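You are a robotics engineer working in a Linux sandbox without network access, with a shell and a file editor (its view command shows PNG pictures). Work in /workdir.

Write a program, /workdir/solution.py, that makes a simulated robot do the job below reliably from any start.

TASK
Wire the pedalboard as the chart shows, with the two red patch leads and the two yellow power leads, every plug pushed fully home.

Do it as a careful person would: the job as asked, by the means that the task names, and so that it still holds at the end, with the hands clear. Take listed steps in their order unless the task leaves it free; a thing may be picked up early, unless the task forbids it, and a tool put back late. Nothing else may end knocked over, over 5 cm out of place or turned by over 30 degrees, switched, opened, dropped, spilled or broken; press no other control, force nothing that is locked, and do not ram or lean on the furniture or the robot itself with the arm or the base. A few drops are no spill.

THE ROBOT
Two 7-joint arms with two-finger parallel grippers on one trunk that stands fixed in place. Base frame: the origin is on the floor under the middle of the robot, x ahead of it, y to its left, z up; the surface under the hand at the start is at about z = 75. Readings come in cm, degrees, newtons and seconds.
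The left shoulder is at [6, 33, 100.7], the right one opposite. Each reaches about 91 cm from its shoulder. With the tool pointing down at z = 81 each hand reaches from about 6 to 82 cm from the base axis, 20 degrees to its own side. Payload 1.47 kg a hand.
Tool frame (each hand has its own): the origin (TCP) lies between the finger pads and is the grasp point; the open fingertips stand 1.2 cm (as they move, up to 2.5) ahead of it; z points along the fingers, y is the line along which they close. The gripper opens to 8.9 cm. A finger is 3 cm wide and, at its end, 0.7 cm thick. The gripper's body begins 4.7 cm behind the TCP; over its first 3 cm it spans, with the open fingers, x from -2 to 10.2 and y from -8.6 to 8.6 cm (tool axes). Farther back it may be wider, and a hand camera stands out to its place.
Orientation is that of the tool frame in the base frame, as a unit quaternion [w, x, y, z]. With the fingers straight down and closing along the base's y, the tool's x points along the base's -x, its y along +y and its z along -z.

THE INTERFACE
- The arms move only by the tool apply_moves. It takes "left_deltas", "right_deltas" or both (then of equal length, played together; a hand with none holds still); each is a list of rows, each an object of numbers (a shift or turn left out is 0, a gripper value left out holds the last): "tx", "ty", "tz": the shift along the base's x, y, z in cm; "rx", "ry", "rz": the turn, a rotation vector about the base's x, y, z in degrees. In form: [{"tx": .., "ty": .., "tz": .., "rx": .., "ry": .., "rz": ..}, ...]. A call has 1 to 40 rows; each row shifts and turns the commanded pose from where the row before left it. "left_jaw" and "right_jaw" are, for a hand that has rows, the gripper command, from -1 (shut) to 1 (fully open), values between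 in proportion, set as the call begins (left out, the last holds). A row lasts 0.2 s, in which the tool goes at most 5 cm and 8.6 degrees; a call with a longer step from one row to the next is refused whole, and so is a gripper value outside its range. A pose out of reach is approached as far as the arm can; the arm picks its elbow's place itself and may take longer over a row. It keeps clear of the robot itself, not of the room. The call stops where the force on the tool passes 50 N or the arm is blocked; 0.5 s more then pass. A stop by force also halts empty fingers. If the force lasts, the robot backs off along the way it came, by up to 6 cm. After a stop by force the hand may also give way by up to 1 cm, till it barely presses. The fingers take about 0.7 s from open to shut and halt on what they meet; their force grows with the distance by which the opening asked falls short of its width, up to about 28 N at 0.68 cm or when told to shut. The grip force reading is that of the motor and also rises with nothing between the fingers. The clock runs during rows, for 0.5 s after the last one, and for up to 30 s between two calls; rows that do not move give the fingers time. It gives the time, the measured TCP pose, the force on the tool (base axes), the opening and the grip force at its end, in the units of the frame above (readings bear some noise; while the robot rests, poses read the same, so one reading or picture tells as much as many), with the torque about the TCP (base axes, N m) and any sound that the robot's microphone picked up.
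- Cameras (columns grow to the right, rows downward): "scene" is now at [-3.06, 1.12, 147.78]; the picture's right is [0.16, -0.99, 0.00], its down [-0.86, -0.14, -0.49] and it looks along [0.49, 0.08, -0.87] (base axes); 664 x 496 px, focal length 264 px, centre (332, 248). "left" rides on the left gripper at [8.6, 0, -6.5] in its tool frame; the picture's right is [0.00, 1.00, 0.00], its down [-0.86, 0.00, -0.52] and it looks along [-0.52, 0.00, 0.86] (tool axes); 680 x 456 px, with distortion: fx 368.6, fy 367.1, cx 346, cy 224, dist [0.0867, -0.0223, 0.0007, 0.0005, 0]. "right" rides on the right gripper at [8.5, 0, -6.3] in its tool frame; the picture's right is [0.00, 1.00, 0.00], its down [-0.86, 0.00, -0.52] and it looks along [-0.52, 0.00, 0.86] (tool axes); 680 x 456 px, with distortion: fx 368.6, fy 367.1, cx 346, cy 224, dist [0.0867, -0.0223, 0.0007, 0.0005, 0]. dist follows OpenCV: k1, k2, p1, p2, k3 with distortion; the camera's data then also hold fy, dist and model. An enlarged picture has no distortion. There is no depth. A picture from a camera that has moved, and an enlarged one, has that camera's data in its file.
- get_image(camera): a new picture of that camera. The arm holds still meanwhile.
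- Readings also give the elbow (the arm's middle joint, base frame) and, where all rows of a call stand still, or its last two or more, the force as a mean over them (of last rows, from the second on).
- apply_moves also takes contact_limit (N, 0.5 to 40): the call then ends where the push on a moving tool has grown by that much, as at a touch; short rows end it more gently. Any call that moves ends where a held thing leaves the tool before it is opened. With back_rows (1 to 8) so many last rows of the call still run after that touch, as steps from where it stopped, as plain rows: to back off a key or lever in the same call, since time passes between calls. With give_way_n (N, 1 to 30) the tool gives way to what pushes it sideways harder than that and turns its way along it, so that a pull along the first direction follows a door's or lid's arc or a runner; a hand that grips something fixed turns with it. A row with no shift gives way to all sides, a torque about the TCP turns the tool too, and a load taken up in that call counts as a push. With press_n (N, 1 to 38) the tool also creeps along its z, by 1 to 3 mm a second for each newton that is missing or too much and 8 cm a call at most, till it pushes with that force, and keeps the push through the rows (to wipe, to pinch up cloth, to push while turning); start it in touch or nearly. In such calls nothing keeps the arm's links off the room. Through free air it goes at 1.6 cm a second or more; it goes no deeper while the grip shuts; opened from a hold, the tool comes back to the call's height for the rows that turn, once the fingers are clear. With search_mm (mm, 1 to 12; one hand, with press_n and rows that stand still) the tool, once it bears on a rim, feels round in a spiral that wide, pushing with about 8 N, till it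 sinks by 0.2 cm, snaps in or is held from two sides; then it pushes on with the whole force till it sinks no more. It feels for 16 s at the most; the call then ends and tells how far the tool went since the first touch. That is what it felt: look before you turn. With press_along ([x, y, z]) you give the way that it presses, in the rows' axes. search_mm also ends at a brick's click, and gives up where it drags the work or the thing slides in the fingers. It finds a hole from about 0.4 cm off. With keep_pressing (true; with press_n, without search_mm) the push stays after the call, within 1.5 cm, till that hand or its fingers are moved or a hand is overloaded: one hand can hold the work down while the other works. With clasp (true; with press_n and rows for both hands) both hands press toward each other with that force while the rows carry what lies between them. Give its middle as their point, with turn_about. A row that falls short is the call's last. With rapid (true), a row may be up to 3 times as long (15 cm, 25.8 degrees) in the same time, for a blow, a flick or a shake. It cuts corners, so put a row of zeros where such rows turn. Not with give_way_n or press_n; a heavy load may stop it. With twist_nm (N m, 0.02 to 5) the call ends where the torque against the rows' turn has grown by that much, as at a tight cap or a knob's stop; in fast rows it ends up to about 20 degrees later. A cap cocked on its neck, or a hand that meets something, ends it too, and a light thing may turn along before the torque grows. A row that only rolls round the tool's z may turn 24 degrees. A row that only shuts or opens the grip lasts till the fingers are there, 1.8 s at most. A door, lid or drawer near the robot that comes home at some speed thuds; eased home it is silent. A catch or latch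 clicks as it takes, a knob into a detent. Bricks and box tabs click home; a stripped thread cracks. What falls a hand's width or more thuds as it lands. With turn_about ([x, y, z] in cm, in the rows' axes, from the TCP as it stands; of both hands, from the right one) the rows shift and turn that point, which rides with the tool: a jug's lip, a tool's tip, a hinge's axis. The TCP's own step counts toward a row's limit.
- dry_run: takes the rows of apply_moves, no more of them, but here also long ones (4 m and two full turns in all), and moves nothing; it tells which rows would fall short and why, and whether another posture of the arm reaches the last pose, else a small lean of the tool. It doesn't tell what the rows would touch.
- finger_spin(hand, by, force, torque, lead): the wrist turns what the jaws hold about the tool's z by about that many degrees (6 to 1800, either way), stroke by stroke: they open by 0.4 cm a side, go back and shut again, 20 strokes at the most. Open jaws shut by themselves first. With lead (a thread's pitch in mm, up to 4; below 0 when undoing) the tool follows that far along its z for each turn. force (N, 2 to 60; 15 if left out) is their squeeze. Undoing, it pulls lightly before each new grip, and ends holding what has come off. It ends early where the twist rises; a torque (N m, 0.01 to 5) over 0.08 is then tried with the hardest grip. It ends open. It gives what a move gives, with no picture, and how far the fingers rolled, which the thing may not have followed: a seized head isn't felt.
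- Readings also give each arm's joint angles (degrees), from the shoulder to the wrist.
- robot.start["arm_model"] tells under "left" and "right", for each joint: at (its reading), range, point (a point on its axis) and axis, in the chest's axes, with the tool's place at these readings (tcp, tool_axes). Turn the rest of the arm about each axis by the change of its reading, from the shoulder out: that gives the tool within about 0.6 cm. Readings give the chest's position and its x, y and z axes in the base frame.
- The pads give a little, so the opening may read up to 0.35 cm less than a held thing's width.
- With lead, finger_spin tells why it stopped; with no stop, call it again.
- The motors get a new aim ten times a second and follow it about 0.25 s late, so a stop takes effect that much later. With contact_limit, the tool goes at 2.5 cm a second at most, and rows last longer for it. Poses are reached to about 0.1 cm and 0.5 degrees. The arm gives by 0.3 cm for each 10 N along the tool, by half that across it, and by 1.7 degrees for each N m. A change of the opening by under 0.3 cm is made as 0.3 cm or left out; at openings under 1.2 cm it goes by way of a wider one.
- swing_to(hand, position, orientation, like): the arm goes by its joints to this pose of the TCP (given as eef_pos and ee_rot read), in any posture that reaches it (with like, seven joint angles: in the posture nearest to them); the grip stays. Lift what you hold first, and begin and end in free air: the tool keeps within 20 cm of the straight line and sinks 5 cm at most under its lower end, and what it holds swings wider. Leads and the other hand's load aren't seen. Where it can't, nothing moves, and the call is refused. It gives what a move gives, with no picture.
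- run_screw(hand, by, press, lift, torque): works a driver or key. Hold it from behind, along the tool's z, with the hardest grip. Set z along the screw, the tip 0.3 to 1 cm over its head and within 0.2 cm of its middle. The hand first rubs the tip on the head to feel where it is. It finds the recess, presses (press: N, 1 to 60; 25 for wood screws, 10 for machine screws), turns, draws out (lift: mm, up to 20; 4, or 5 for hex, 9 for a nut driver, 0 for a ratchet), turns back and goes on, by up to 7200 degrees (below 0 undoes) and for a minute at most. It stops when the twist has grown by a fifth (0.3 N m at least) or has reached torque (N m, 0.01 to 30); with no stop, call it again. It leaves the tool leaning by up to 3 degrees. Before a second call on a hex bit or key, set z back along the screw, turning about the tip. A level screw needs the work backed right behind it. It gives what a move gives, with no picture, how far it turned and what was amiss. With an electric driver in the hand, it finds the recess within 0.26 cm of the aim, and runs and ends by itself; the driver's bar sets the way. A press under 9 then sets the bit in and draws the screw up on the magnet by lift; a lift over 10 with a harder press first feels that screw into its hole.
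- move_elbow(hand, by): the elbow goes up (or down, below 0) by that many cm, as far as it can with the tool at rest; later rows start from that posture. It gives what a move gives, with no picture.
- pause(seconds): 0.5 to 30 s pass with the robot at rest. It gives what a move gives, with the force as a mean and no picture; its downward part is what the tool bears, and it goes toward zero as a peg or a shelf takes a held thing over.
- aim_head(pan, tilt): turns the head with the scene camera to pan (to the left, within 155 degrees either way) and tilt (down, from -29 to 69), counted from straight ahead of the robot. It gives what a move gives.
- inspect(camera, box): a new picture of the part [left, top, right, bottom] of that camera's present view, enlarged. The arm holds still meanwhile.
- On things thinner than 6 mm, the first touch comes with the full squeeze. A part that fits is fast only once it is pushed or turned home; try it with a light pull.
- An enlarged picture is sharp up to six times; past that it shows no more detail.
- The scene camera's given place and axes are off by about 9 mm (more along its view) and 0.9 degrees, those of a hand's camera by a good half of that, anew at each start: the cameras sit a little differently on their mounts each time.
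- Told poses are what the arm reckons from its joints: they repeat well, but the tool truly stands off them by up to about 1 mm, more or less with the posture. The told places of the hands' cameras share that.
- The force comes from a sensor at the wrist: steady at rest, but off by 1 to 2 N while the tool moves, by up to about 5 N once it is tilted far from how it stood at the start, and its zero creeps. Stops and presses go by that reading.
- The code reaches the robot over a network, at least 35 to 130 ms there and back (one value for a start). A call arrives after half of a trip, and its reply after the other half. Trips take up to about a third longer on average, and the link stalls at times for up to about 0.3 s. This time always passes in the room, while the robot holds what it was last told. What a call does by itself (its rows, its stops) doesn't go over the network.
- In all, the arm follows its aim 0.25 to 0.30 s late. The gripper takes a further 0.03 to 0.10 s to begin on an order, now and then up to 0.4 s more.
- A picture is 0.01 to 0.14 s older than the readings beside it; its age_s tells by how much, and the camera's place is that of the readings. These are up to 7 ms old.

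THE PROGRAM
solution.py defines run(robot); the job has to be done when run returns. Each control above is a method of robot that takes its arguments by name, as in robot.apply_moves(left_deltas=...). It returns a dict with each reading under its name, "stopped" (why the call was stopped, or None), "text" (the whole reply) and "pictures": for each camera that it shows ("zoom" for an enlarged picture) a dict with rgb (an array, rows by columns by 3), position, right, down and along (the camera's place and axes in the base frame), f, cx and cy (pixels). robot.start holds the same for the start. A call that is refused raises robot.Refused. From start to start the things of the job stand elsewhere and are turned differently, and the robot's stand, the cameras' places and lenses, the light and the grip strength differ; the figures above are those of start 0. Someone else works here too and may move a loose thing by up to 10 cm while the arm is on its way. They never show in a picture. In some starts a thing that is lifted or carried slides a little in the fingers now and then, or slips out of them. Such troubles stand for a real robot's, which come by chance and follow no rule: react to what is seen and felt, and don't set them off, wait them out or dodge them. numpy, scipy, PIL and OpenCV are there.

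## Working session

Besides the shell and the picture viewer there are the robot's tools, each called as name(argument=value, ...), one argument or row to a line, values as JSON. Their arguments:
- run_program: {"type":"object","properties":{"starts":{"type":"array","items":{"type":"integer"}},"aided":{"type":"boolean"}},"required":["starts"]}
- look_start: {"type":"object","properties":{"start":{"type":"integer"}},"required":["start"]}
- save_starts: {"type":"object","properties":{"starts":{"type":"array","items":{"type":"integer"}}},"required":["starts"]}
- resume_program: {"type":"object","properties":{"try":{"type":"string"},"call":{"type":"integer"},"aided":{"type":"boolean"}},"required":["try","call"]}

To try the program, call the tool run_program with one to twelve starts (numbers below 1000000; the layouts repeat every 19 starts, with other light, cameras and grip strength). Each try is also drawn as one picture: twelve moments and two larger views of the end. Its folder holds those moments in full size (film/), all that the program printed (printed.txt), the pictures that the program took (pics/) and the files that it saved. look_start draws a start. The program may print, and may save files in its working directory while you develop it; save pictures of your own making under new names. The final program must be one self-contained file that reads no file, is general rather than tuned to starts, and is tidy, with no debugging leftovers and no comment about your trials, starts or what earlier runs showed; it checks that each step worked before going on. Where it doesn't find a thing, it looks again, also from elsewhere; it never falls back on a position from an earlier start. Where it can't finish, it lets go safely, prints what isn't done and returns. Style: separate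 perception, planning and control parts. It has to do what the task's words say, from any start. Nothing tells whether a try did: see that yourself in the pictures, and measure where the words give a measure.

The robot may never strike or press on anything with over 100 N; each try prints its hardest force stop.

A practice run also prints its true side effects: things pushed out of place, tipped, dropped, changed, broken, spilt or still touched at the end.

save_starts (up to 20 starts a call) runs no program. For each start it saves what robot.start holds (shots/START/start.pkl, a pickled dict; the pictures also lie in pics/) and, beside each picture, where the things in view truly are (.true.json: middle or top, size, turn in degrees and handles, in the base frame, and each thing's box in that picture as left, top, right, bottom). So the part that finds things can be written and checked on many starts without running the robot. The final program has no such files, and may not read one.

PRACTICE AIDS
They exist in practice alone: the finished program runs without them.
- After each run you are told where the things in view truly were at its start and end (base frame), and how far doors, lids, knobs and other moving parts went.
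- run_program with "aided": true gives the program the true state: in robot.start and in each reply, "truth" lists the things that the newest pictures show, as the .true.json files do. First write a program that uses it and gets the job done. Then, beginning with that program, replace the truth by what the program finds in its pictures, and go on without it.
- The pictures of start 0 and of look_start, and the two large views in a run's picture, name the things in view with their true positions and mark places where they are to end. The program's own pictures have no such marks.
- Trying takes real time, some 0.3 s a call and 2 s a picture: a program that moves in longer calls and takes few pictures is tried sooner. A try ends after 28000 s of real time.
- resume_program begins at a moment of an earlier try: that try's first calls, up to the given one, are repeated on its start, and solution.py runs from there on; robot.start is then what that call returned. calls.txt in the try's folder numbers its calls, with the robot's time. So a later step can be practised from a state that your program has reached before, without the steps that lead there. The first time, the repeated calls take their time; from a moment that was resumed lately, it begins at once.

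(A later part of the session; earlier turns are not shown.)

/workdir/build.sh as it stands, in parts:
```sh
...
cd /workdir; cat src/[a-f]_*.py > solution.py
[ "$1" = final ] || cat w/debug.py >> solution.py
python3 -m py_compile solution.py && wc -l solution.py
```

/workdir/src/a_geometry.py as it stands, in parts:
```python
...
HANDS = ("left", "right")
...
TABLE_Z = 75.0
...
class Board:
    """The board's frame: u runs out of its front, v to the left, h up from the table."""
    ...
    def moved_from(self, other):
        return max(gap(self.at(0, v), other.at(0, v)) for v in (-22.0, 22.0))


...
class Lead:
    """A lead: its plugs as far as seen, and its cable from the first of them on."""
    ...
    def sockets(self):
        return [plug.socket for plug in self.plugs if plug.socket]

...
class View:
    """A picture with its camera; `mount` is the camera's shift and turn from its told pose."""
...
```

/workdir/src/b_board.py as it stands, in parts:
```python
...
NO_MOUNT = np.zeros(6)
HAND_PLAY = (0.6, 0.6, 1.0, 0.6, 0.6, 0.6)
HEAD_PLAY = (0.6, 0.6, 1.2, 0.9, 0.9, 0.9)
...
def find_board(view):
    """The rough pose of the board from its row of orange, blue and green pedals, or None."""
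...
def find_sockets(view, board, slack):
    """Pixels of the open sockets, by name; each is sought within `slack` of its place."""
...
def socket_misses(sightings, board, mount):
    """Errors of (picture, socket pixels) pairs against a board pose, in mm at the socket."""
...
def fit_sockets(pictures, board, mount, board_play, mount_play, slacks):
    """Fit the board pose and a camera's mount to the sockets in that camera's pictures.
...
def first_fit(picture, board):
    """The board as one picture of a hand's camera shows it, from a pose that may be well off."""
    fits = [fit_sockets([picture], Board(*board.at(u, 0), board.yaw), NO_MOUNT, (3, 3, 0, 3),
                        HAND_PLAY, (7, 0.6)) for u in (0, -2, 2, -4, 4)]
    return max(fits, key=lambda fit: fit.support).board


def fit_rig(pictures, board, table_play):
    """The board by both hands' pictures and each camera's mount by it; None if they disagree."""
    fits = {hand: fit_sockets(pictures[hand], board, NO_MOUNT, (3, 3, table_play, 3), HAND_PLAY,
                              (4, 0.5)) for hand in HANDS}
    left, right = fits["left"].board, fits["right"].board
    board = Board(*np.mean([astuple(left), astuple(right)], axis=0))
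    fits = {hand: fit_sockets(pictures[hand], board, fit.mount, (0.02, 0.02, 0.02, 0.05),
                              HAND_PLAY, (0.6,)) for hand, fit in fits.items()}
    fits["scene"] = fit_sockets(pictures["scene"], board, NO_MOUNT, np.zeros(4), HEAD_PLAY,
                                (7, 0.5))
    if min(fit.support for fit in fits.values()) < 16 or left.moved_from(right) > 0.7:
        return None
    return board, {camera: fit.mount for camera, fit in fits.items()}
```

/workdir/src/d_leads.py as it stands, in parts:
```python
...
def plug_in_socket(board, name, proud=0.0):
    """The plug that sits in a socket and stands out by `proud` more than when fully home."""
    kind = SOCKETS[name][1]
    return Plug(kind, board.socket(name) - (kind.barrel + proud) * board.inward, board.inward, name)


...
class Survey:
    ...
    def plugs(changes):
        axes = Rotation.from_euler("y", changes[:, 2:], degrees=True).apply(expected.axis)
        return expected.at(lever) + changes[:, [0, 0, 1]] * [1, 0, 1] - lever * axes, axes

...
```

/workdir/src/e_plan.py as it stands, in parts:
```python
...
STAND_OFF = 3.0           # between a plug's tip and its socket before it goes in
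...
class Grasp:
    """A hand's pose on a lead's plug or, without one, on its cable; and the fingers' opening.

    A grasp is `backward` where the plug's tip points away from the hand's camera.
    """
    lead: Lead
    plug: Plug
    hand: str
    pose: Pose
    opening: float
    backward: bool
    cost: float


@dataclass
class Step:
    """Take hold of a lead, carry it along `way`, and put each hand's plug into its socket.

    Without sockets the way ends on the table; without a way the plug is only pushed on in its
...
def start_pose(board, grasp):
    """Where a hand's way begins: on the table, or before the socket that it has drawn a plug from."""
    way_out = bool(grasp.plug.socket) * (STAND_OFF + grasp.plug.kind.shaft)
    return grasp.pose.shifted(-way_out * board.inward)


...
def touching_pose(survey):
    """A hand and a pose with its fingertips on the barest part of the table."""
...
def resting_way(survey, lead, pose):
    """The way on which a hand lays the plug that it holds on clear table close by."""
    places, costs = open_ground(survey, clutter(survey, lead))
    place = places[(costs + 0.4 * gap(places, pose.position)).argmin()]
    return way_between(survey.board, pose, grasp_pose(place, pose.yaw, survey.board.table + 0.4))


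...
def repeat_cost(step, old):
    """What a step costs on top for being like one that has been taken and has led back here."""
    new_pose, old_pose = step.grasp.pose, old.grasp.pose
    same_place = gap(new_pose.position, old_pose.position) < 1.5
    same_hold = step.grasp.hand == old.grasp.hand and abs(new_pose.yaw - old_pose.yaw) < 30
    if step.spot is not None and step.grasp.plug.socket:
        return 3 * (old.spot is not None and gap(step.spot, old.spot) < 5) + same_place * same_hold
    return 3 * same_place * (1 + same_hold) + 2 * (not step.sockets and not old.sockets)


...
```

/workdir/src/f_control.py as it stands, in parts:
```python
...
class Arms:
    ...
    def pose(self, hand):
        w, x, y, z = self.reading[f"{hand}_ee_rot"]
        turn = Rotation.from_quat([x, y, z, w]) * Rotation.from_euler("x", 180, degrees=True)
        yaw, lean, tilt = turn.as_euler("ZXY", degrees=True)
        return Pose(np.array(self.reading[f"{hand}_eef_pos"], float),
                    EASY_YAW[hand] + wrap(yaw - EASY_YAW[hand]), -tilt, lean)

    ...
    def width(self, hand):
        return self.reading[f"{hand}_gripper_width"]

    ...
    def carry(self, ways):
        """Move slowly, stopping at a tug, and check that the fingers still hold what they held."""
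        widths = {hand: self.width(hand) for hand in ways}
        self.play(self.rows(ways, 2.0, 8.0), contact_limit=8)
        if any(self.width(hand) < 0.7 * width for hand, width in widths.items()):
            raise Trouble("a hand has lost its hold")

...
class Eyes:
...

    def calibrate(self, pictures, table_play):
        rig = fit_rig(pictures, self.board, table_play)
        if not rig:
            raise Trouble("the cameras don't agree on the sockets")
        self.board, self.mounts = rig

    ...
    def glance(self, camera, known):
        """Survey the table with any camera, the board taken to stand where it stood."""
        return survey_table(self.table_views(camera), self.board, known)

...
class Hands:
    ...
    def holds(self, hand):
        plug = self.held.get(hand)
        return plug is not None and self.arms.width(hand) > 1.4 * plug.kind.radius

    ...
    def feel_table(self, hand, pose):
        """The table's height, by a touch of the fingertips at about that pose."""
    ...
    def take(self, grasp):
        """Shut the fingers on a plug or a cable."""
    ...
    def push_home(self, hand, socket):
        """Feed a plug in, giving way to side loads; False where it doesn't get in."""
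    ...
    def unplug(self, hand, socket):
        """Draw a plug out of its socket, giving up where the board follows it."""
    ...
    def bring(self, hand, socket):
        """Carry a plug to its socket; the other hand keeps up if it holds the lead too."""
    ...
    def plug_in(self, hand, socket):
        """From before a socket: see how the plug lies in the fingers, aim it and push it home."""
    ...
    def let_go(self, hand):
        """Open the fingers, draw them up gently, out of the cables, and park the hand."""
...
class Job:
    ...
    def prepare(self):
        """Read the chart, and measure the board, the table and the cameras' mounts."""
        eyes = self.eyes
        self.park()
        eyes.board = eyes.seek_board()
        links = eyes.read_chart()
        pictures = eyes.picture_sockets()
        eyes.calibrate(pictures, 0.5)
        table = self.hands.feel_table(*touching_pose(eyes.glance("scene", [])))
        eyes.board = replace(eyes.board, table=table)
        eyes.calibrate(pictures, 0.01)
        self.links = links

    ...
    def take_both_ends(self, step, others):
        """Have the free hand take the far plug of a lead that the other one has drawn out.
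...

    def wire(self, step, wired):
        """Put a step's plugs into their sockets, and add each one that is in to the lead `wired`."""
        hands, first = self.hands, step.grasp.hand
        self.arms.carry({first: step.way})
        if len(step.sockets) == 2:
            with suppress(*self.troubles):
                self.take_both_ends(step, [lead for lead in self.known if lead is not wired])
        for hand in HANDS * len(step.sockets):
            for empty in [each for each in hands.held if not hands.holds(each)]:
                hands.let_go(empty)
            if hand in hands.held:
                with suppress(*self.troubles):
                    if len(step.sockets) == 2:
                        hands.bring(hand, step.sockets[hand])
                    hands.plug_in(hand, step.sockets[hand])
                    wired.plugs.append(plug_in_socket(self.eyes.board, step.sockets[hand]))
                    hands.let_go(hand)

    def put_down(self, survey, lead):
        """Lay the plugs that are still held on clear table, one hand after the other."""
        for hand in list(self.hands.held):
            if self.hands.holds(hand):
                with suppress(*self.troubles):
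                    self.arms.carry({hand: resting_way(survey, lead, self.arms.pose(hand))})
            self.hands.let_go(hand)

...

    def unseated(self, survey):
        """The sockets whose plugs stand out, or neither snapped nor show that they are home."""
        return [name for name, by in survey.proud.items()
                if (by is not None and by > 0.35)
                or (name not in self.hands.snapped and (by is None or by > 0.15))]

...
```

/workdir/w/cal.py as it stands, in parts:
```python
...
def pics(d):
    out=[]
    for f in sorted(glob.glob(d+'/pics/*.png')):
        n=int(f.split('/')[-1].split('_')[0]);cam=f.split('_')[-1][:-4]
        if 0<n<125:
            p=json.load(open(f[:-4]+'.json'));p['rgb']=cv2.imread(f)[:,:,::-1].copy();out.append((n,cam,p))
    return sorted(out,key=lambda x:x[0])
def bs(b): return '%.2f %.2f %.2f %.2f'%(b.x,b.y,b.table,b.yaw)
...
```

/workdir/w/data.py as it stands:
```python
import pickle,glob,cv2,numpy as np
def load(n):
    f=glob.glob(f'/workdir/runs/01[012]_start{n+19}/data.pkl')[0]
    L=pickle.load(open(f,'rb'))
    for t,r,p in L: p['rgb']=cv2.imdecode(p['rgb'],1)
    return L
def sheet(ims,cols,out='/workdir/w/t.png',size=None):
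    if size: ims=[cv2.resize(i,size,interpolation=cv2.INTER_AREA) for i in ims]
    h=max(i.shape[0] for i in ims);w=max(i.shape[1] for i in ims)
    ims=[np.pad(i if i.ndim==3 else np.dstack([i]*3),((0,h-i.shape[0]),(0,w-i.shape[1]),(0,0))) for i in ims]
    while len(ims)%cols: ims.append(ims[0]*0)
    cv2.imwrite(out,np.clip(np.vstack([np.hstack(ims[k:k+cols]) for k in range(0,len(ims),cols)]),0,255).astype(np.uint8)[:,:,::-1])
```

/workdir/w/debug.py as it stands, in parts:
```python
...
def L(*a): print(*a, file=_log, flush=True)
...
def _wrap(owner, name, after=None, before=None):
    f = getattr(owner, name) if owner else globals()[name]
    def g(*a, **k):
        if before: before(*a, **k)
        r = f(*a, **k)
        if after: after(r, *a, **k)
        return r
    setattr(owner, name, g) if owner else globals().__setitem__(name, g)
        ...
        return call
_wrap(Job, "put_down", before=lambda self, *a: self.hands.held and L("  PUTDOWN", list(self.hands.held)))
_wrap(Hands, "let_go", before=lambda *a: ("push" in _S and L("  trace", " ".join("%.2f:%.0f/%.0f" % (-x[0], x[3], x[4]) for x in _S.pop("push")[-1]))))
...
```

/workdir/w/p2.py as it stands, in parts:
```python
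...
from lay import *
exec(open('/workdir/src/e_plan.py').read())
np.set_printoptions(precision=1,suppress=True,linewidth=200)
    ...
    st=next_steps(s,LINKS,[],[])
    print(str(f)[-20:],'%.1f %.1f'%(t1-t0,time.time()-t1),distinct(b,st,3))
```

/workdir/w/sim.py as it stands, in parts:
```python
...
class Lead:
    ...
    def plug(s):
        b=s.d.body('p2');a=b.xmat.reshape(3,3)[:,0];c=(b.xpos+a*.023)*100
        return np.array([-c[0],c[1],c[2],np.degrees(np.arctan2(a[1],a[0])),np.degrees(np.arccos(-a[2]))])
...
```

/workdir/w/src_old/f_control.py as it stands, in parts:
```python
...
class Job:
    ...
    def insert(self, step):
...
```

```bash
cd /workdir && python3 - <<'EOF'
import re
p='src/e_plan.py'; s=open(p).read()
s=s.replace('''    backward: bool
    cost: float

''','''    backward: bool
    cost: float

    @property
    def socket(self):
        return self.plug and self.plug.socket

''',1)
s=s.replace('''    """Where a hand's way begins: on the table, or before the socket that it has drawn a plug from."""
    way_out = bool(grasp.plug.socket) * (STAND_OFF + grasp.plug.kind.shaft)
''','''    """Where a hand's way begins: on the table, or before the socket that it has drawn from."""
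    way_out = bool(grasp.socket) * (STAND_OFF + grasp.lead.kind.shaft)
''')
s=s.replace("if step.spot is not None and step.grasp.plug.socket:","if step.spot is not None and step.grasp.socket:")
open(p,'w').write(s)
p='src/f_control.py'; s=open(p).read()
old=s[s.index("    def wire(self, step, wired):"):s.index("    def unseated(self, survey):")]
new='''    def put_down(self, survey, lead, which):
        """Have these hands lay what they still hold on clear table, one after the other."""
        for hand in which:
            if self.arms.width(hand) > 0.08:
                with suppress(*self.troubles):
                    self.arms.carry({hand: resting_way(survey, lead, self.arms.pose(hand))})
            self.hands.let_go(hand)

    def wire(self, survey, step, wired):
        """Put a step's plugs into their sockets; each one that is in joins the lead `wired`."""
        hands, lead = self.hands, step.grasp.lead
        self.arms.carry({step.grasp.hand: step.way})
        if len(step.sockets) == 2:
            with suppress(*self.troubles):
                self.take_both_ends(step, [other for other in self.known if other is not wired])
        for hand in HANDS * len(step.sockets):
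            self.put_down(survey, lead, [each for each in hands.held if not hands.holds(each)])
            if hand in hands.held:
                with suppress(*self.troubles):
                    if len(step.sockets) == 2:
                        hands.bring(hand, step.sockets[hand])
                    hands.plug_in(hand, step.sockets[hand])
                    wired.plugs.append(plug_in_socket(self.eyes.board, step.sockets[hand]))
                    hands.let_go(hand)

    def carry_out(self, survey, step):
        hands, grasp, lead = self.hands, step.grasp, step.grasp.lead
        hands.take(grasp)
        if not step.sockets:
            self.arms.carry({grasp.hand: step.way})
        elif not step.way:
            hands.push_home(grasp.hand, grasp.socket)
            hands.snapped.add(grasp.socket)
        else:
            if grasp.socket:
                hands.unplug(grasp.hand, grasp.socket)
            ends = [plug for plug in lead.plugs if plug.socket and plug is not grasp.plug]
            wired = Lead(lead.kind, ends, None)
            self.known = [other for other in self.known if other is not lead] + [wired]
            try:
                self.wire(survey, step, wired)
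            finally:
                self.put_down(survey, lead, list(hands.held))

'''
s=s.replace(old,new)
open(p,'w').write(s)
p='w/debug.py'; s=open(p).read()
s=s.replace('''_wrap(Job, "put_down", before=lambda self, *a: self.hands.held and L("  PUTDOWN", list(self.hands.held)))''','''_wrap(Job, "put_down", before=lambda self, s, l, which: which and L("  PUTDOWN", which, [self.arms.width(h) for h in which]))''')
open(p,'w').write(s)
EOF
./build.sh; python3 w/p2.py $(seq 0 14) 16 17 18 runs/020_start115/sv0[68].pkl runs/020_start116/sv0[58].pkl runs/020_start116/sv13.pkl runs/020_start124/sv{02,06,13}.pkl runs/020_start122/sv09.pkl runs/020_start117/sv0[68].pkl runs/020_start118/sv0[68].pkl
```

```text
2024 solution.py
0 1.6 1.3 r(11,-5,74)>chorus OUT @(12,-17) r78/2.8 c0.8 | r(11,-5,74)>delay IN @(12,-21) r78/2.8 c2.8 | r(10,14,-92)>fuzz OUT @(12,34) l-89/2.8 c7.8
1 1.6 1.0 y(10,-2,-96)>(20,2) r82/2.4 c-2.0 | r(10,14,-101)^>chorus IN @(12,29) l-102/2.8 c2.4 | ycable(11,3)>(20,7) l-71/1.9 c4.2
2 1.5 0.6 r(11,7,-104)>chorus IN @(12,29) l-103/2.8 c0.3 | r(10,-14,106)>chorus OUT @(12,-17) r108/2.8 c2.9 | r(11,7,-104)>fuzz OUT @(12,34) l-103/2.8 c3.1
3 1.5 1.1 y(11,3,73)>(19,-6) l-106/2.4 c-0.3 | r(9,15,-103)>chorus IN @(12,29) l-102/2.8 c0.3 | r(9,15,-103)>fuzz OUT @(12,34) l-102/2.8 c2.6
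4 1.6 1.0 y(11,4,89)>(20,-3) l-94/2.4 c-1.0 | r(12,15,-83)>chorus IN @(12,29) l-87/2.8 c0.4 | r(12,15,-83)>fuzz OUT @(12,34) l-87/2.8 c2.8
5 1.5 1.2 r(13,14,-83)>chorus IN @(12,29) l-84/2.8 c0.4 | r(7,15,-83)>fuzz OUT @(12,-4) r-84/2.8 c0.5 | r(13,14,-83)>fuzz OUT @(12,34) l-84/2.8 c2.8
6 1.6 1.2 r(9,-19,108)>chorus OUT @(12,-17) r109/2.8 c1.7 | r(10,7,-96)>fuzz OUT @(12,34) l-96/2.8 c3.0 | r(9,-19,108)>delay IN @(12,-21) r109/2.8 c3.9
7 1.5 1.2 r(6,12,-100)>fuzz OUT @(12,-4) l-105/2.8 c2.6 | r(12,13,-99)^>chorus IN @(12,29) l-104/2.8 c2.7 | r(12,13,-99)^>fuzz OUT @(12,34) l-104/2.8 c4.9
8 1.5 1.2 r(11,-20,91)>chorus OUT @(12,-17) r92/2.8 c4.4 | r(11,-20,91)>delay IN @(12,-21) r92/2.8 c5.5 | r(9,17,-99)>chorus IN @(12,29) l-98/2.5 c6.8
9 1.7 1.2 r(9,15,-98)>chorus IN @(12,29) l-99/2.8 c0.5 | r(9,15,-98)>fuzz OUT @(12,34) l-99/2.8 c2.7 | r(9,-3,95)>delay IN @(12,-21) r95/2.8 c6.3
10 1.6 1.1 y(14,4,-119)>(19,6) l-116/2.4 c-3.8 | y(9,2,-118)>(19,6) l-115/2.4 c-2.2 | ycable(12,7)>(17,9) l-111/1.9 c2.2
11 1.7 1.3 r(12,-4,76)>chorus OUT @(12,-17) r82/2.8 c1.5 | r(12,-4,76)>delay IN @(12,-21) r82/2.8 c3.8 | r(11,13,-100)>fuzz OUT @(12,34) l-94/2.8 c4.4
12 1.8 1.0 y(14,4,87)>(19,6) l-91/2.4 c-3.8 | y(8,3,88)>(19,7) l-90/2.4 c-2.0 | ycable(14,-0)>(19,1) l-97/1.9 c2.2
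13 1.7 1.1 y(14,3,106)>(19,6) r108/2.4 c-3.7 | y(8,4,105)>(20,5) r107/2.4 c-2.1 | r(11,18,-68)>chorus IN @(12,29) l-66/2.8 c1.6
14 1.7 1.0 r(9,-9,89)>chorus OUT @(12,-17) r90/2.8 c5.1 | r(8,17,-107)^>fuzz OUT @(12,34) l-107/2.8 c6.4 | r(8,17,-107)^>chorus IN @(12,29) l-107/2.8 c7.4
16 1.6 1.2 y(17,-4,87)>(22,-3) l-94/2.4 c-4.3 | y(11,-5,87)>(21,4) r86/2.4 c-2.1 | r(11,8,-86)>chorus IN @(12,29) l-89/2.8 c0.4
17 1.5 1.2 r(11,16,-87)>chorus IN @(12,29) l-90/2.8 c0.4 | r(11,-6,90)>chorus OUT @(12,-17) r88/2.8 c0.6 | r(11,16,-87)>fuzz OUT @(12,34) l-90/2.8 c2.8
18 1.6 1.3 r(9,-5,117)>chorus OUT @(12,-17) r120/2.8 c1.7 | r(9,15,-107)>fuzz OUT @(12,34) l-106/2.8 c2.6 | r(9,15,-107)>chorus IN @(12,29) l-106/2.8 c2.7
20_start115/sv06.pkl 1.6 1.1 y(26,6,167)>choru(22,34) @(20,6) l-194/2.4 c5.6 | ycable(19,-13)>delay(20,-30) @(21,-9) r96/1.9 c6.7 | ycable(19,-11)>delay(20,-32) @(21,-9) r91/1.6 c7.0
20_start115/sv08.pkl 1.6 0.3 ycable(19,-11)>delay(18,-30) @(21,-7) r93/1.9 c6.1 | ycable(19,-12)>delay(16,-28) @(21,-6) r93/1.9 c6.3 | ycable(18,-16)>delay(18,-24) @(21,-6) r93/1.9 c7.2
20_start116/sv05.pkl 1.6 0.4 y(19,-6,-96)^>delay(10,36) @(19,10) l-95/2.4 c8.3 | y(18,1,88)^>choru(16,-46) @(20,-18) r89/2.4 c9.8 | y(19,-6,-96)^>delay(10,36) @(20,10) l-95/2.4 c10.2
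20_start116/sv08.pkl 1.6 0.3 y(17,4,72)>choru(12,-20) @(22,6) r74/2.4 c6.0 | y(17,4,72)>choru(13,25) @(23,-1) l74/2.4 c6.3 | ycable(19,0)>choru(12,-20) @(22,6) r74/1.9 c12.0
20_start116/sv13.pkl 1.5 0.0 ychorus DC>choru(12,-20) @(22,6) r1/2.0 c15.0 | ychorus DC>choru(13,24) @(23,-2) l1/2.0 c15.2
20_start124/sv02.pkl 1.6 1.2 r(12,16,-91)^>chorus IN @(12,29) l-88/2.8 c2.5 | r(12,16,-91)^>fuzz OUT @(12,34) l-88/2.8 c4.8 | r(6,16,-90)^>fuzz OUT @(12,-4) l-86/2.8 c7.7
20_start124/sv06.pkl 1.8 1.1 r(12,16,-85)^>chorus IN @(12,29) l-82/2.5 c3.6 | r(12,16,-85)^>fuzz OUT @(12,34) l-82/2.5 c5.9 | r(8,16,-101)^>chorus IN @(12,29) l-98/2.5 c15.2
20_start124/sv13.pkl 1.6 0.3 ycable(11,8)>choru(20,26) @(14,7) l-89/1.9 c9.2 | ycable(11,5)>choru(16,30) @(13,7) l-78/1.6 c9.8 | ycable(11,10)>choru(20,24) @(14,7) l-91/1.6 c11.9
20_start122/sv09.pkl 1.5 1.1 ycable(18,-12)>delay(10,-26) @(21,-7) r106/1.9 c6.3 | ycable(18,-11)>delay(12,-28) @(21,-7) r108/1.9 c6.4 | ycable(17,-16)>delay(12,-22) @(21,-6) r104/1.9 c7.0
20_start117/sv06.pkl 1.5 1.1 y(19,-3,108)>delay(10,-39) @(20,-13) r110/2.4 c6.0 | ycable(8,-7)>delay(20,-30) @(19,-9) r67/1.9 c7.2 | y(19,-3,108)>delay(12,20) @(22,-6) l110/2.4 c7.6
20_start117/sv08.pkl 1.6 0.4 ycable(16,9)>choru(16,28) @(17,6) l-76/1.6 c8.1 | ycable(16,8)>choru(18,30) @(17,7) l-76/1.9 c8.3 | ycable(17,13)>choru(14,24) @(17,6) l-76/1.6 c9.0
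20_start118/sv06.pkl 1.5 0.9 ycable(18,11)>delay(16,34) @(20,11) l-91/1.9 c9.4 | ycable(18,12)>delay(14,32) @(20,11) l-92/1.9 c9.5 | ycable(18,16)>delay(16,28) @(20,10) l-97/1.9 c10.4
20_start118/sv08.pkl 1.6 0.3 y(18,2,116)>choru(11,-20) @(21,6) r112/2.4 c6.3 | y(18,2,116)>choru(11,32) @(21,6) l112/2.4 c8.0 | ycable(15,-6)>choru(11,-20) @(21,6) r100/1.9 c13.1
```

```bash
cd /workdir && cat w/cal.py; cat w/lay.py; ls runs/020_start130/pics | head -40; cat w/lg.sh w/lgs.sh
```

```text
import sys,json,glob,cv2,numpy as np
for f in ('a_geometry','b_board','c_chart','d_leads'): exec(open(f'/workdir/src/{f}.py').read())
np.set_printoptions(precision=2,suppress=True,linewidth=200)
def pics(d):
    out=[]
    for f in sorted(glob.glob(d+'/pics/*.png')):
        n=int(f.split('/')[-1].split('_')[0]);cam=f.split('_')[-1][:-4]
        if 0<n<125:
            p=json.load(open(f[:-4]+'.json'));p['rgb']=cv2.imread(f)[:,:,::-1].copy();out.append((n,cam,p))
    return sorted(out,key=lambda x:x[0])
def bs(b): return '%.2f %.2f %.2f %.2f'%(b.x,b.y,b.table,b.yaw)
if __name__=='__main__':
  for d in sys.argv[1:]:
    P=pics(d);z=np.zeros(6);hp=(0.6,0.6,1.0,0.6,0.6,0.6)
    sc=[p for n,c,p in P if c=='scene'];zm=[p for n,c,p in P if c=='zoom']
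    b=find_board(View(sc[0]));print(d,'rough',bs(b))
    f=fit_sockets(zm[1:3],b,z,(3,3,0,3),(0,0,1.5,0,0,1),(7,.6));b=f.board;print(' head',bs(b),f.support,f.mount)
    for h in HANDS:
        Q=[p for n,c,p in P if c==h][:6]
        f=fit_sockets(Q[:1],b,z,(3,3,0,3),z,(7,));b=f.board;print(' first',bs(b),f.support)
        f=fit_sockets(Q,b,z,(3,3,.5,3),hp,(4,.5));print(' ',h,bs(f.board),f.support,f.mount,[len(find_sockets(View(p,f.mount),f.board,.5)) for p in Q])
import sys,time; sys.path.insert(0,'/workdir/w')
from data import *
for f in ('a_geometry','b_board','c_chart','d_leads'): exec(open(f'/workdir/src/{f}.py').read())
C=pickle.load(open('/workdir/w/cal19.pkl','rb'))
def layout(n):
    L=load(n);b=Board(*C[n]['board']);V=[View(p,C[n]['scene']) for t,r,p in L if t=='tile']
    return V,b
def plan_view(V,b,step=.16):
    u,v=np.arange(-3,30,step),np.arange(40,-38,-step);P=b.at(u[:,None],v[None],.45)
    im=np.zeros(P.shape,np.float32);best=np.zeros(P.shape[:2])
    for x in V:
        m=x.margin(P);c=x.sample(P);c*=105/max(np.median(c[m>0]),40);im[m>best]=c[m>best];best=np.maximum(best,m)
    return np.clip(im,0,255).astype(np.uint8),lambda u,v:(int((40-v)/step),int((u+3)/step))
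if __name__=='__main__':
  ims=[]
  for n in range(19):
    if n not in C: continue
    V,b=layout(n);im,px=plan_view(V,b)
    for v0,c in ((14.8,1),(10,1),(2.4,-1),(-2.4,-1)): cv2.line(im,px(12.2,v0+c*12.3),px(10.3,v0+c*18),(0,255,255),1)
    cv2.putText(im,str(n),(5,25),0,.9,(255,255,255),2);ims.append(im)
  sheet(ims,4)
000_left.json
000_left.png
000_right.json
000_right.png
000_scene.json
000_scene.png
004_scene.json
004_scene.png
005_zoom.json
005_zoom.png
006_zoom.json
006_zoom.png
007_zoom.json
007_zoom.png
010_left.json
010_left.png
012_left.json
012_left.png
014_left.json
014_left.png
017_left.json
017_left.png
019_left.json
019_left.png
021_left.json
021_left.png
026_right.json
026_right.png
028_right.json
028_right.png
030_right.json
030_right.png
033_right.json
033_right.png
035_right.json
035_right.png
037_right.json
037_right.png
040_scene.json
040_scene.png
#!/bin/bash
# short log
for d in "$@"; do echo "=== $d"; grep -v -e '    carry' -e '    park' -e 'stops so far' -e '^CAL' -e '  close (' -e '^  \[[0-9]*\] \[.stopped' $d/log.txt | sed -e 's/ call [0-9]* t [0-9.]* board [-0-9. ]*\[/ [/' -e "s/'//g" -e 's/ | .*//' -e 's/; the commanded pose.*//' -e 's/ {.*//' -e 's/r:fuzz OUT-chorus IN, /R1 /' -e 's/r:chorus OUT-delay IN, /R2 /' -e 's/y:delay DC-supply 12V/Y1/' -e 's/y:chorus DC-supply 9V/Y2/' -e 's/the force on the tool changed by as much as was asked.*/TOUCH/' | uniq | cut -c1-${W:-170}; done
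#!/bin/bash
# very short log: no good held/push lines
W=${W:-200} w/lg.sh "$@" | grep -v -e '^  push .* True True' -e '^  held [0-9]* s 0\.[5-9]' -e '^  swing'
```

```bash
cd /workdir && cat > w/cal2.py <<'EOF'
import sys,time; sys.path.insert(0,'/workdir/w')
from cal import *
for d in sys.argv[1:]:
    P=pics(d);t0=time.time()
    sc=[p for n,c,p in P if c=='scene'];zm=[p for n,c,p in P if c=='zoom']
    b=find_board(View(sc[0]));out=[d[-12:],'rough',bs(b)]
    b=fit_sockets(zm[1:3],b,NO_MOUNT,(3,3,0,3),(0,0,1.5,0,0,1),(7,.6)).board;out+=['| head',bs(b)]
    pictures={'scene':zm[1:5]}
    for h in HANDS:
        pictures[h]=[p for n,c,p in P if c==h][:6]
        b=first_fit(pictures[h][0],b);out+=['|',h,bs(b)]
    t1=time.time();r=fit_rig(pictures,b,0.5);t2=time.time()
    out+=['| rig',r and bs(r[0])]
    if r:
        r=fit_rig(pictures,replace(r[0],table=75.0),0.01);out+=['| fixed',r and bs(r[0])]
    print(*out,'%.1f %.1f'%(t1-t0,t2-t1))
EOF
python3 w/cal2.py runs/020_start130 runs/020_start122 runs/020_start115; ls runs/020_start130/pics | grep png | tr '\n' ' '
```

```text
020_start130 rough 53.89 -8.03 75.00 -2.86 | head 54.71 -8.29 75.00 -2.52 | left 57.40 -8.82 75.00 -2.30 | right 57.56 -9.39 75.00 -2.98 | rig 57.04 -9.29 75.12 -2.19 | fixed 57.04 -9.29 75.10 -2.20 5.5 7.2
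020_start122 rough 46.53 9.38 75.00 1.77 | head 46.35 9.37 75.00 1.28 | left 46.32 9.65 75.00 1.48 | right 47.48 9.50 75.00 1.56 | rig 47.38 9.45 75.29 1.25 | fixed 47.37 9.45 75.28 1.25 5.4 6.8
020_start115 rough 58.45 -6.38 75.00 -1.15 | head 58.44 -6.38 75.00 0.02 | left 57.41 -7.89 75.00 -1.61 | right 56.98 -7.90 75.00 -1.80 | rig 57.74 -7.67 74.98 -1.32 | fixed 57.75 -7.67 75.00 -1.24 5.4 7.0
000_left.png 000_right.png 000_scene.png 004_scene.png 005_zoom.png 006_zoom.png 007_zoom.png 010_left.png 012_left.png 014_left.png 017_left.png 019_left.png 021_left.png 026_right.png 028_right.png 030_right.png 033_right.png 035_right.png 037_right.png 040_scene.png 041_zoom.png 042_zoom.png 043_zoom.png 046_left.png 048_left.png 050_left.png 053_left.png 055_left.png 057_left.png 062_right.png 064_right.png 066_right.png 069_right.png 071_right.png 073_right.png 076_scene.png 077_zoom.png 078_zoom.png 079_zoom.png 082_left.png 084_left.png 086_left.png 089_left.png 091_left.png 093_left.png 098_right.png 100_right.png 102_right.png 105_right.png 107_right.png 109_right.png 113_zoom.png 114_zoom.png 115_scene.png 116_zoom.png 117_zoom.png 118_zoom.png 123_left.png 139_zoom.png 140_zoom.png 141_zoom.png 145_left.png 159_zoom.png 190_zoom.png 191_zoom.png 192_zoom.png 196_left.png 208_zoom.png 238_zoom.png 239_zoom.png 240_zoom.png 244_right.png 254_zoom.png 283_zoom.png 284_zoom.png 285_zoom.png 289_right.png 299_zoom.png 326_zoom.png 327_zoom.png 328_zoom.png 332_right.png 340_zoom.png 341_zoom.png 342_zoom.png 346_left.png 354_zoom.png 375_zoom.png 392_zoom.png 393_zoom.png 394_zoom.png 398_left.png 405_zoom.png 406_zoom.png 407_zoom.png 411_right.png 421_zoom.png 441_zoom.png 460_zoom.png 461_zoom.png 462_zoom.png 
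```

```bash
cd /workdir && cat > w/cal3.py <<'EOF'
import sys,time; sys.path.insert(0,'/workdir/w')
from cal import *
for d in sys.argv[1:]:
    P=pics(d);t0=time.time()
    sc=[p for n,c,p in P if c=='scene'];zm=[p for n,c,p in P if c=='zoom']
    b=find_board(View(sc[0]));out=[d[-3:]]
    b=fit_sockets(zm[1:3],b,NO_MOUNT,(3,3,0,3),(0,0,1.5,0,0,1),(7,.6)).board
    for h in HANDS:
        Q=[p for n,c,p in P if c==h][:6]
        b=first_fit(Q[0],b)
        f=fit_sockets(Q,b,NO_MOUNT,(3,3,.5,3),HAND_PLAY,(4,.5))
        S=[(p,find_sockets(View(p,f.mount),f.board,.5)) for p in Q]
        def res(x,tab=None,foc=True):
            k=1+x[10]*foc
            SS=[(dict(p,f=p['f']*k,fy=p['fy']*k),s) for p,s in S]
            return np.r_[socket_misses(SS,Board(x[0],x[1],tab or x[2],x[3]),x[4:10]).ravel(),0.15*x[4:10]/HAND_PLAY,x[10]*1]
        x0=np.r_[astuple(f.board),f.mount,0]
        out+=['|',h[0]]
        for tab,foc in((None,False),(75,False),(None,True)):
            r=optimize.least_squares(res,x0,args=(tab,foc),loss='cauchy',f_scale=.3);x=r.x
            out+=['(%.2f %.2f %.2f f%.3f c%.2f)'%(x[0],x[1],tab or x[2],x[10],r.cost)]
    print(*out,flush=True)
EOF
ls -d runs/020_* | head -12 | xargs -P2 -n6 python3 w/cal3.py
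```

```text
124 | l (56.63 13.18 74.86 f0.000 c0.62) (56.65 13.18 75.00 f0.000 c1.00) (56.63 13.18 74.86 f0.002 c0.60) | r (56.63 12.99 75.10 f0.000 c0.57) (56.59 12.98 75.00 f0.000 c0.73) (56.63 12.99 75.10 f-0.002 c0.55)
115 | l (57.73 -7.71 74.91 f0.000 c1.46) (57.76 -7.71 75.00 f0.000 c1.50) (57.73 -7.72 74.90 f0.002 c1.45) | r (57.76 -7.62 75.06 f0.000 c1.67) (57.74 -7.62 75.00 f0.000 c1.70) (57.77 -7.61 75.09 f0.004 c1.63)
125 | l (51.53 -10.27 75.04 f0.000 c1.38) (51.51 -10.27 75.00 f0.000 c1.40) (51.55 -10.28 75.07 f0.004 c1.35) | r (51.61 -10.35 75.09 f0.000 c1.08) (51.59 -10.35 75.00 f0.000 c1.22) (51.61 -10.35 75.09 f0.000 c1.08)
116 | l (47.61 -2.77 74.91 f0.000 c0.33) (47.64 -2.77 75.00 f0.000 c0.50) (47.62 -2.77 74.91 f0.001 c0.33) | r (47.57 -2.82 74.99 f0.000 c0.65) (47.57 -2.82 75.00 f0.000 c0.65) (47.56 -2.82 74.98 f-0.002 c0.63)
126 | l (59.12 8.97 74.96 f0.000 c1.38) (59.13 8.97 75.00 f0.000 c1.41) (59.13 8.97 74.97 f0.002 c1.36) | r (59.22 9.06 75.07 f0.000 c0.33) (59.19 9.06 75.00 f0.000 c0.41) (59.22 9.06 75.07 f-0.000 c0.33)
117 | l (52.29 13.83 75.12 f0.000 c1.01) (52.27 13.83 75.00 f0.000 c1.24) (52.29 13.83 75.12 f0.001 c1.01) | r (52.19 13.76 74.91 f0.000 c1.25) (52.24 13.75 75.00 f0.000 c1.34) (52.16 13.75 74.87 f-0.005 c1.19)
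118 | l (50.58 -1.06 75.02 f0.000 c0.60) (50.58 -1.06 75.00 f0.000 c0.60) (50.59 -1.07 75.04 f0.004 c0.54) | r (50.46 -1.16 75.05 f0.000 c0.84) (50.45 -1.16 75.00 f0.000 c0.87) (50.46 -1.16 75.04 f-0.001 c0.84)
127 | l (62.12 -10.13 74.97 f0.000 c0.42) (62.13 -10.13 75.00 f0.000 c0.43) (62.12 -10.12 74.97 f-0.002 c0.41) | r (62.02 -9.94 75.05 f0.000 c0.40) (62.01 -9.95 75.00 f0.000 c0.46) (62.02 -9.94 75.05 f-0.001 c0.40)
129 | l (55.53 1.48 74.96 f0.000 c0.44) (55.54 1.48 75.00 f0.000 c0.47) (55.53 1.48 74.96 f0.002 c0.42) | r (55.52 1.40 75.19 f0.000 c1.89) (55.45 1.38 75.00 f0.000 c2.41) (55.51 1.40 75.18 f-0.006 c1.81)
122 | l (47.26 9.48 75.13 f0.000 c0.83) (47.25 9.50 75.00 f0.000 c1.17) (47.27 9.48 75.14 f0.002 c0.80) | r (47.49 9.42 75.45 f0.000 c1.99) (47.26 9.40 75.00 f0.000 c2.81) (47.43 9.43 75.34 f0.016 c1.90)
130 | l (57.07 -9.33 75.22 f0.000 c0.85) (56.98 -9.32 75.00 f0.000 c1.25) (57.08 -9.33 75.23 f0.003 c0.82) | r (57.02 -9.25 75.02 f0.000 c0.80) (57.01 -9.26 75.00 f0.000 c0.81) (57.02 -9.25 75.02 f0.000 c0.79)
123 | l (59.02 -2.63 75.00 f0.000 c1.04) (59.02 -2.63 75.00 f0.000 c1.04) (59.02 -2.63 75.00 f-0.003 c1.02) | r (59.12 -2.50 75.12 f0.000 c0.35) (59.10 -2.51 75.00 f0.000 c0.71) (59.12 -2.50 75.12 f0.000 c0.35)
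```

```bash
cd /workdir && python3 - <<'EOF'
p='src/b_board.py'; s=open(p).read()
old=s[s.index("def fit_rig("):]
new='''def fit_rig(pictures, board):
    """The board by both hands' pictures and each camera's mount by it; None if they disagree."""
    fits = {hand: fit_sockets(pictures[hand], board, NO_MOUNT, (3, 3, 0, 3), HAND_PLAY, (4, 0.5))
            for hand in HANDS}
    left, right = fits["left"].board, fits["right"].board
    board = Board(*np.mean([astuple(left), astuple(right)], axis=0))
    fits = {hand: fit_sockets(pictures[hand], board, fit.mount, np.zeros(4), HAND_PLAY, (0.6,))
            for hand, fit in fits.items()}
    fits["scene"] = fit_sockets(pictures["scene"], board, NO_MOUNT, np.zeros(4), HEAD_PLAY,
                                (7, 0.5))
    if min(fit.support for fit in fits.values()) < 16 or left.moved_from(right) > 0.7:
        return None
    return board, {camera: fit.mount for camera, fit in fits.items()}


'''
s=s.replace(old,new)
open(p,'w').write(s)
p='src/f_control.py'; s=open(p).read()
s=s.replace('''    def calibrate(self, pictures, table_play):
        rig = fit_rig(pictures, self.board, table_play)
''','''    def calibrate(self, pictures, table):
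        rig = fit_rig(pictures, replace(self.board, table=table))
''')
s=s.replace('''        eyes.calibrate(pictures, 0.5)
        table = self.hands.feel_table(*touching_pose(eyes.glance("scene", [])))
        eyes.board = replace(eyes.board, table=table)
        eyes.calibrate(pictures, 0.01)
''','''        eyes.calibrate(pictures, TABLE_Z)
        eyes.calibrate(pictures, self.hands.feel_table(*touching_pose(eyes.glance("scene", []))))
''')
open(p,'w').write(s)
p='w/cal2.py'; s=open(p).read()
s=s.replace("fit_rig(pictures,b,0.5)","fit_rig(pictures,b)").replace("replace(r[0],table=75.0),0.01","replace(r[0],table=75.1)")
open(p,'w').write(s)
EOF
./build.sh; ls -d runs/020_* | head -12 | xargs -P2 -n6 python3 w/cal2.py | sed -e 's/rough.*rig/rig/'
```

```text
2022 solution.py
020_start124 rig 56.62 13.08 75.00 3.69 | fixed 56.64 13.09 75.10 3.67 5.7 7.1
020_start125 rig 51.55 -10.31 75.00 6.18 | fixed 51.58 -10.31 75.10 6.20 5.5 7.1
020_start126 rig 59.16 9.02 75.00 1.18 | fixed 59.19 9.02 75.10 1.18 5.6 6.8
020_start127 rig 62.07 -10.04 75.00 1.54 | fixed 62.10 -10.03 75.10 1.56 5.7 7.1
020_start129 rig 55.49 1.43 75.00 2.83 | fixed 55.52 1.43 75.10 2.81 5.8 7.2
020_start130 rig 56.99 -9.29 75.00 -2.32 | fixed 57.03 -9.28 75.10 -2.30 5.5 6.9
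020_start115 rig 57.75 -7.67 75.00 -1.23 | fixed 57.78 -7.67 75.10 -1.22 5.6 7.2
020_start116 rig 47.61 -2.79 75.00 1.29 | fixed 47.63 -2.79 75.10 1.29 5.6 6.9
020_start117 rig 52.25 13.79 75.00 0.78 | fixed 52.29 13.78 75.10 0.76 5.6 7.1
020_start118 rig 50.51 -1.11 75.00 -3.67 | fixed 50.54 -1.11 75.10 -3.68 5.6 7.1
020_start122 rig 47.25 9.45 75.00 1.40 | fixed 47.27 9.45 75.10 1.39 5.9 7.2
020_start123 rig 59.06 -2.57 75.00 -0.81 | fixed 59.08 -2.57 75.10 -0.79 5.5 7.1
```

run_program(
  starts=[134,135,143,149],
  aided=true,
)

```text
start 134: the program ran to its end; ended at 899 s after 406 calls; force stops 0; side effects: none; picture: runs/021_start134/film.png
truly, at the start (base frame, cm): red patch lead middle [52.5, 12.6, 75.4]; jack plug middle [53.3, 2.9, 75.7], turned 167.0 degrees; jack plug middle [47.5, 4.3, 75.7], turned 167.0 degrees; red patch lead middle [52.2, -27.6, 75.4]; jack plug middle [45.9, -20.2, 75.7], turned 22.0 degrees; jack plug middle [51.4, -18.0, 75.7], turned 23.0 degrees; yellow power lead middle [46.5, 0.1, 75.2]; power plug middle [53.1, -10.4, 75.5], turned 176.0 degrees; power plug middle [47.1, -10.0, 75.5], turned 176.0 degrees; yellow power lead middle [37.1, -23.8, 75.2]; power plug middle [35.2, -12.1, 75.5], turned -6.0 degrees; power plug middle [41.2, -12.7, 75.5], turned -6.0 degrees; purple key switch middle [50.7, -52.8, 76.5], turned -180.0 degrees; orange key switch middle [59.1, -52.8, 76.5], turned -90.0 degrees; switch rack middle [54.9, -55.0, 75.5], turned -90.0 degrees; pedalboard middle [63.8, -7.7, 79.7], turned -91.0 degrees
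truly, at the end (base frame, cm): red patch lead middle [48.2, 4.9, 79.4]; jack plug middle [57.4, 7.2, 80.4], turned -91.0 degrees; jack plug middle [57.3, 2.4, 80.4], turned -91.0 degrees; red patch lead middle [48.0, -7.3, 79.3]; jack plug middle [57.1, -5.2, 80.4], turned -91.0 degrees; jack plug middle [57.0, -10.0, 80.4], turned -91.0 degrees; yellow power lead middle [48.8, -16.0, 78.5]; power plug middle [56.5, -1.4, 80.4], turned -91.0 degrees; power plug middle [55.9, -30.0, 80.4], turned -93.0 degrees; yellow power lead middle [45.3, -19.4, 77.9]; power plug middle [56.3, -13.8, 80.4], turned -97.0 degrees; power plug middle [56.0, -26.2, 80.4], turned -92.0 degrees; purple key switch middle [50.7, -52.8, 76.5], turned -180.0 degrees; blue key switch middle [54.9, -57.2, 76.5], turned 0.0 degrees; switch rack middle [54.9, -55.0, 75.5], turned -90.0 degrees; orange key switch middle [59.1, -52.8, 76.5], turned -90.0 degrees

start 135: the program ran to its end; ended at 1082 s after 433 calls; force stops 0; side effects: none; picture: runs/021_start135/film.png
truly, at the start (base frame, cm): red patch lead middle [41.2, 9.7, 75.4]; jack plug middle [42.3, 0.1, 75.7], turned 169.0 degrees; jack plug middle [36.4, 1.3, 75.7], turned 169.0 degrees; red patch lead middle [42.3, -23.0, 75.4]; jack plug middle [36.8, -15.0, 75.7], turned 16.0 degrees; jack plug middle [42.6, -13.4, 75.7], turned 16.0 degrees; yellow power lead middle [27.5, 1.1, 75.2]; power plug middle [28.6, -10.3, 75.5], turned 177.0 degrees; power plug middle [22.6, -10.0, 75.5], turned 177.0 degrees; yellow power lead middle [26.9, -12.3, 75.3]; power plug middle [23.4, -0.8, 75.5], turned -2.0 degrees; power plug middle [29.4, -1.0, 75.5], turned -2.0 degrees; pedalboard middle [53.7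, -2.6, 79.7], turned -89.0 degrees; purple key switch middle [40.7, -47.8, 76.5], turned -180.0 degrees; orange key switch middle [49.1, -47.8, 76.5], turned -90.0 degrees; switch rack middle [44.9, -50.0, 75.5], turned -90.0 degrees
truly, at the end (base frame, cm): red patch lead middle [37.7, 9.3, 79.2]; jack plug middle [46.7, 12.0, 80.4], turned -89.0 degrees; jack plug middle [46.8, 7.2, 80.4], turned -89.0 degrees; red patch lead middle [37.9, -2.8, 79.3]; jack plug middle [47.0, -0.4, 80.4], turned -89.0 degrees; jack plug middle [47.0, -5.2, 80.4], turned -88.0 degrees; yellow power lead middle [38.3, -11.2, 79.0]; power plug middle [46.8, -25.2, 80.4], turned 92.0 degrees; power plug middle [46.2, 3.4, 80.4], turned 92.0 degrees; yellow power lead middle [37.8, -15.2, 77.7]; power plug middle [46.6, -21.4, 80.4], turned -89.0 degrees; power plug middle [46.4, -9.0, 80.4], turned 91.0 degrees; purple key switch middle [40.7, -47.8, 76.5], turned -180.0 degrees; blue key switch middle [44.9, -52.2, 76.5], turned 0.0 degrees; switch rack middle [44.9, -50.0, 75.5], turned -90.0 degrees; orange key switch middle [49.1, -47.8, 76.5], turned -90.0 degrees

start 143: the program ran to its end; ended at 986 s after 461 calls; force stops 1, the hardest at 50 N; side effects: none; picture: runs/021_start143/film.png
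truly, at the start (base frame, cm): red patch lead middle [46.5, 34.8, 75.4]; jack plug middle [50.0, 25.8, 75.7], turned -177.0 degrees; jack plug middle [44.1, 25.4, 75.7], turned -177.0 degrees; red patch lead middle [48.3, -5.8, 75.4]; jack plug middle [44.5, 3.1, 75.7], turned 5.0 degrees; jack plug middle [50.5, 3.6, 75.7], turned 5.0 degrees; yellow power lead middle [49.0, 24.8, 75.2]; power plug middle [47.4, 13.1, 75.5], turned 157.0 degrees; power plug middle [41.9, 15.4, 75.5], turned 157.0 degrees; yellow power lead middle [38.6, -4.8, 75.2]; power plug middle [35.3, 6.5, 75.5], turned 1.0 degrees; power plug middle [41.3, 6.7, 75.5], turned 1.0 degrees; pedalboard middle [62.7, 13.4, 79.7], turned -86.0 degrees; purple key switch middle [50.7, -32.8, 76.5], turned -180.0 degrees
truly, at the end (base frame, cm): red patch lead middle [46.2, 25.0, 79.4]; jack plug middle [55.1, 27.8, 80.4], turned -87.0 degrees; jack plug middle [55.4, 23.0, 80.4], turned -86.0 degrees; red patch lead middle [46.9, 12.6, 79.5]; jack plug middle [55.8, 15.4, 80.4], turned -87.0 degrees; jack plug middle [56.2, 10.6, 80.4], turned -86.0 degrees; yellow power lead middle [48.9, 3.7, 78.8]; power plug middle [56.7, -9.4, 80.4], turned 94.0 degrees; power plug middle [54.9, 19.2, 80.4], turned -86.0 degrees; yellow power lead middle [45.4, -0.2, 77.6]; power plug middle [55.7, 6.8, 80.4], turned -87.0 degrees; power plug middle [56.4, -5.6, 80.4], turned -87.0 degrees; purple key switch middle [50.7, -32.8, 76.5], turned -180.0 degrees; keypad case middle [55.9, -51.0, 76.7], turned -90.0 degrees; blue key switch middle [54.9, -37.2, 76.5], turned 0.0 degrees; switch rack middle [54.9, -35.0, 75.5], turned -90.0 degrees

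start 149: the program ran to its end; ended at 904 s after 396 calls; force stops 0; side effects: none; picture: runs/021_start149/film.png
truly, at the start (base frame, cm): red patch lead middle [49.1, 6.2, 75.4]; jack plug middle [52.7, -2.8, 75.7], turned -176.0 degrees; jack plug middle [46.7, -3.2, 75.7], turned -176.0 degrees; red patch lead middle [50.1, -29.1, 75.4]; jack plug middle [45.1, -20.9, 75.7], turned 13.0 degrees; jack plug middle [51.0, -19.5, 75.7], turned 13.0 degrees; yellow power lead middle [37.2, 16.7, 75.2]; power plug middle [40.0, 5.2, 75.5], turned 179.0 degrees; power plug middle [34.0, 5.4, 75.5], turned 179.0 degrees; yellow power lead middle [39.8, -23.0, 75.2]; power plug middle [39.7, -11.5, 75.5], turned -8.0 degrees; power plug middle [45.7, -12.4, 75.5], turned -8.0 degrees; pedalboard middle [63.1, -9.4, 79.7], turned -92.0 degrees
truly, at the end (base frame, cm): red patch lead middle [47.8, 3.5, 79.4]; jack plug middle [57.0, 5.7, 80.4], turned -92.0 degrees; jack plug middle [56.8, 0.8, 80.4], turned -92.0 degrees; red patch lead middle [47.4, -8.7, 79.1]; jack plug middle [56.5, -6.7, 80.4], turned -92.0 degrees; jack plug middle [56.3, -11.5, 80.4], turned -92.0 degrees; yellow power lead middle [47.4, -16.7, 78.5]; power plug middle [54.8, -31.5, 80.4], turned -92.0 degrees; yellow power lead middle [50.2, 14.9, 76.0]; power plug middle [68.9, 11.0, 75.7], turned 30.0 degrees; purple key switch middle [50.7, -52.8, 76.5], turned -180.0 degrees; blue key switch middle [54.9, -57.2, 76.5], turned 0.0 degrees; switch rack middle [54.9, -55.0, 75.5], turned -90.0 degrees; orange key switch middle [59.1, -52.8, 76.5], turned -90.0 degrees
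Not done: no lead joins delay DC and supply 12V
```

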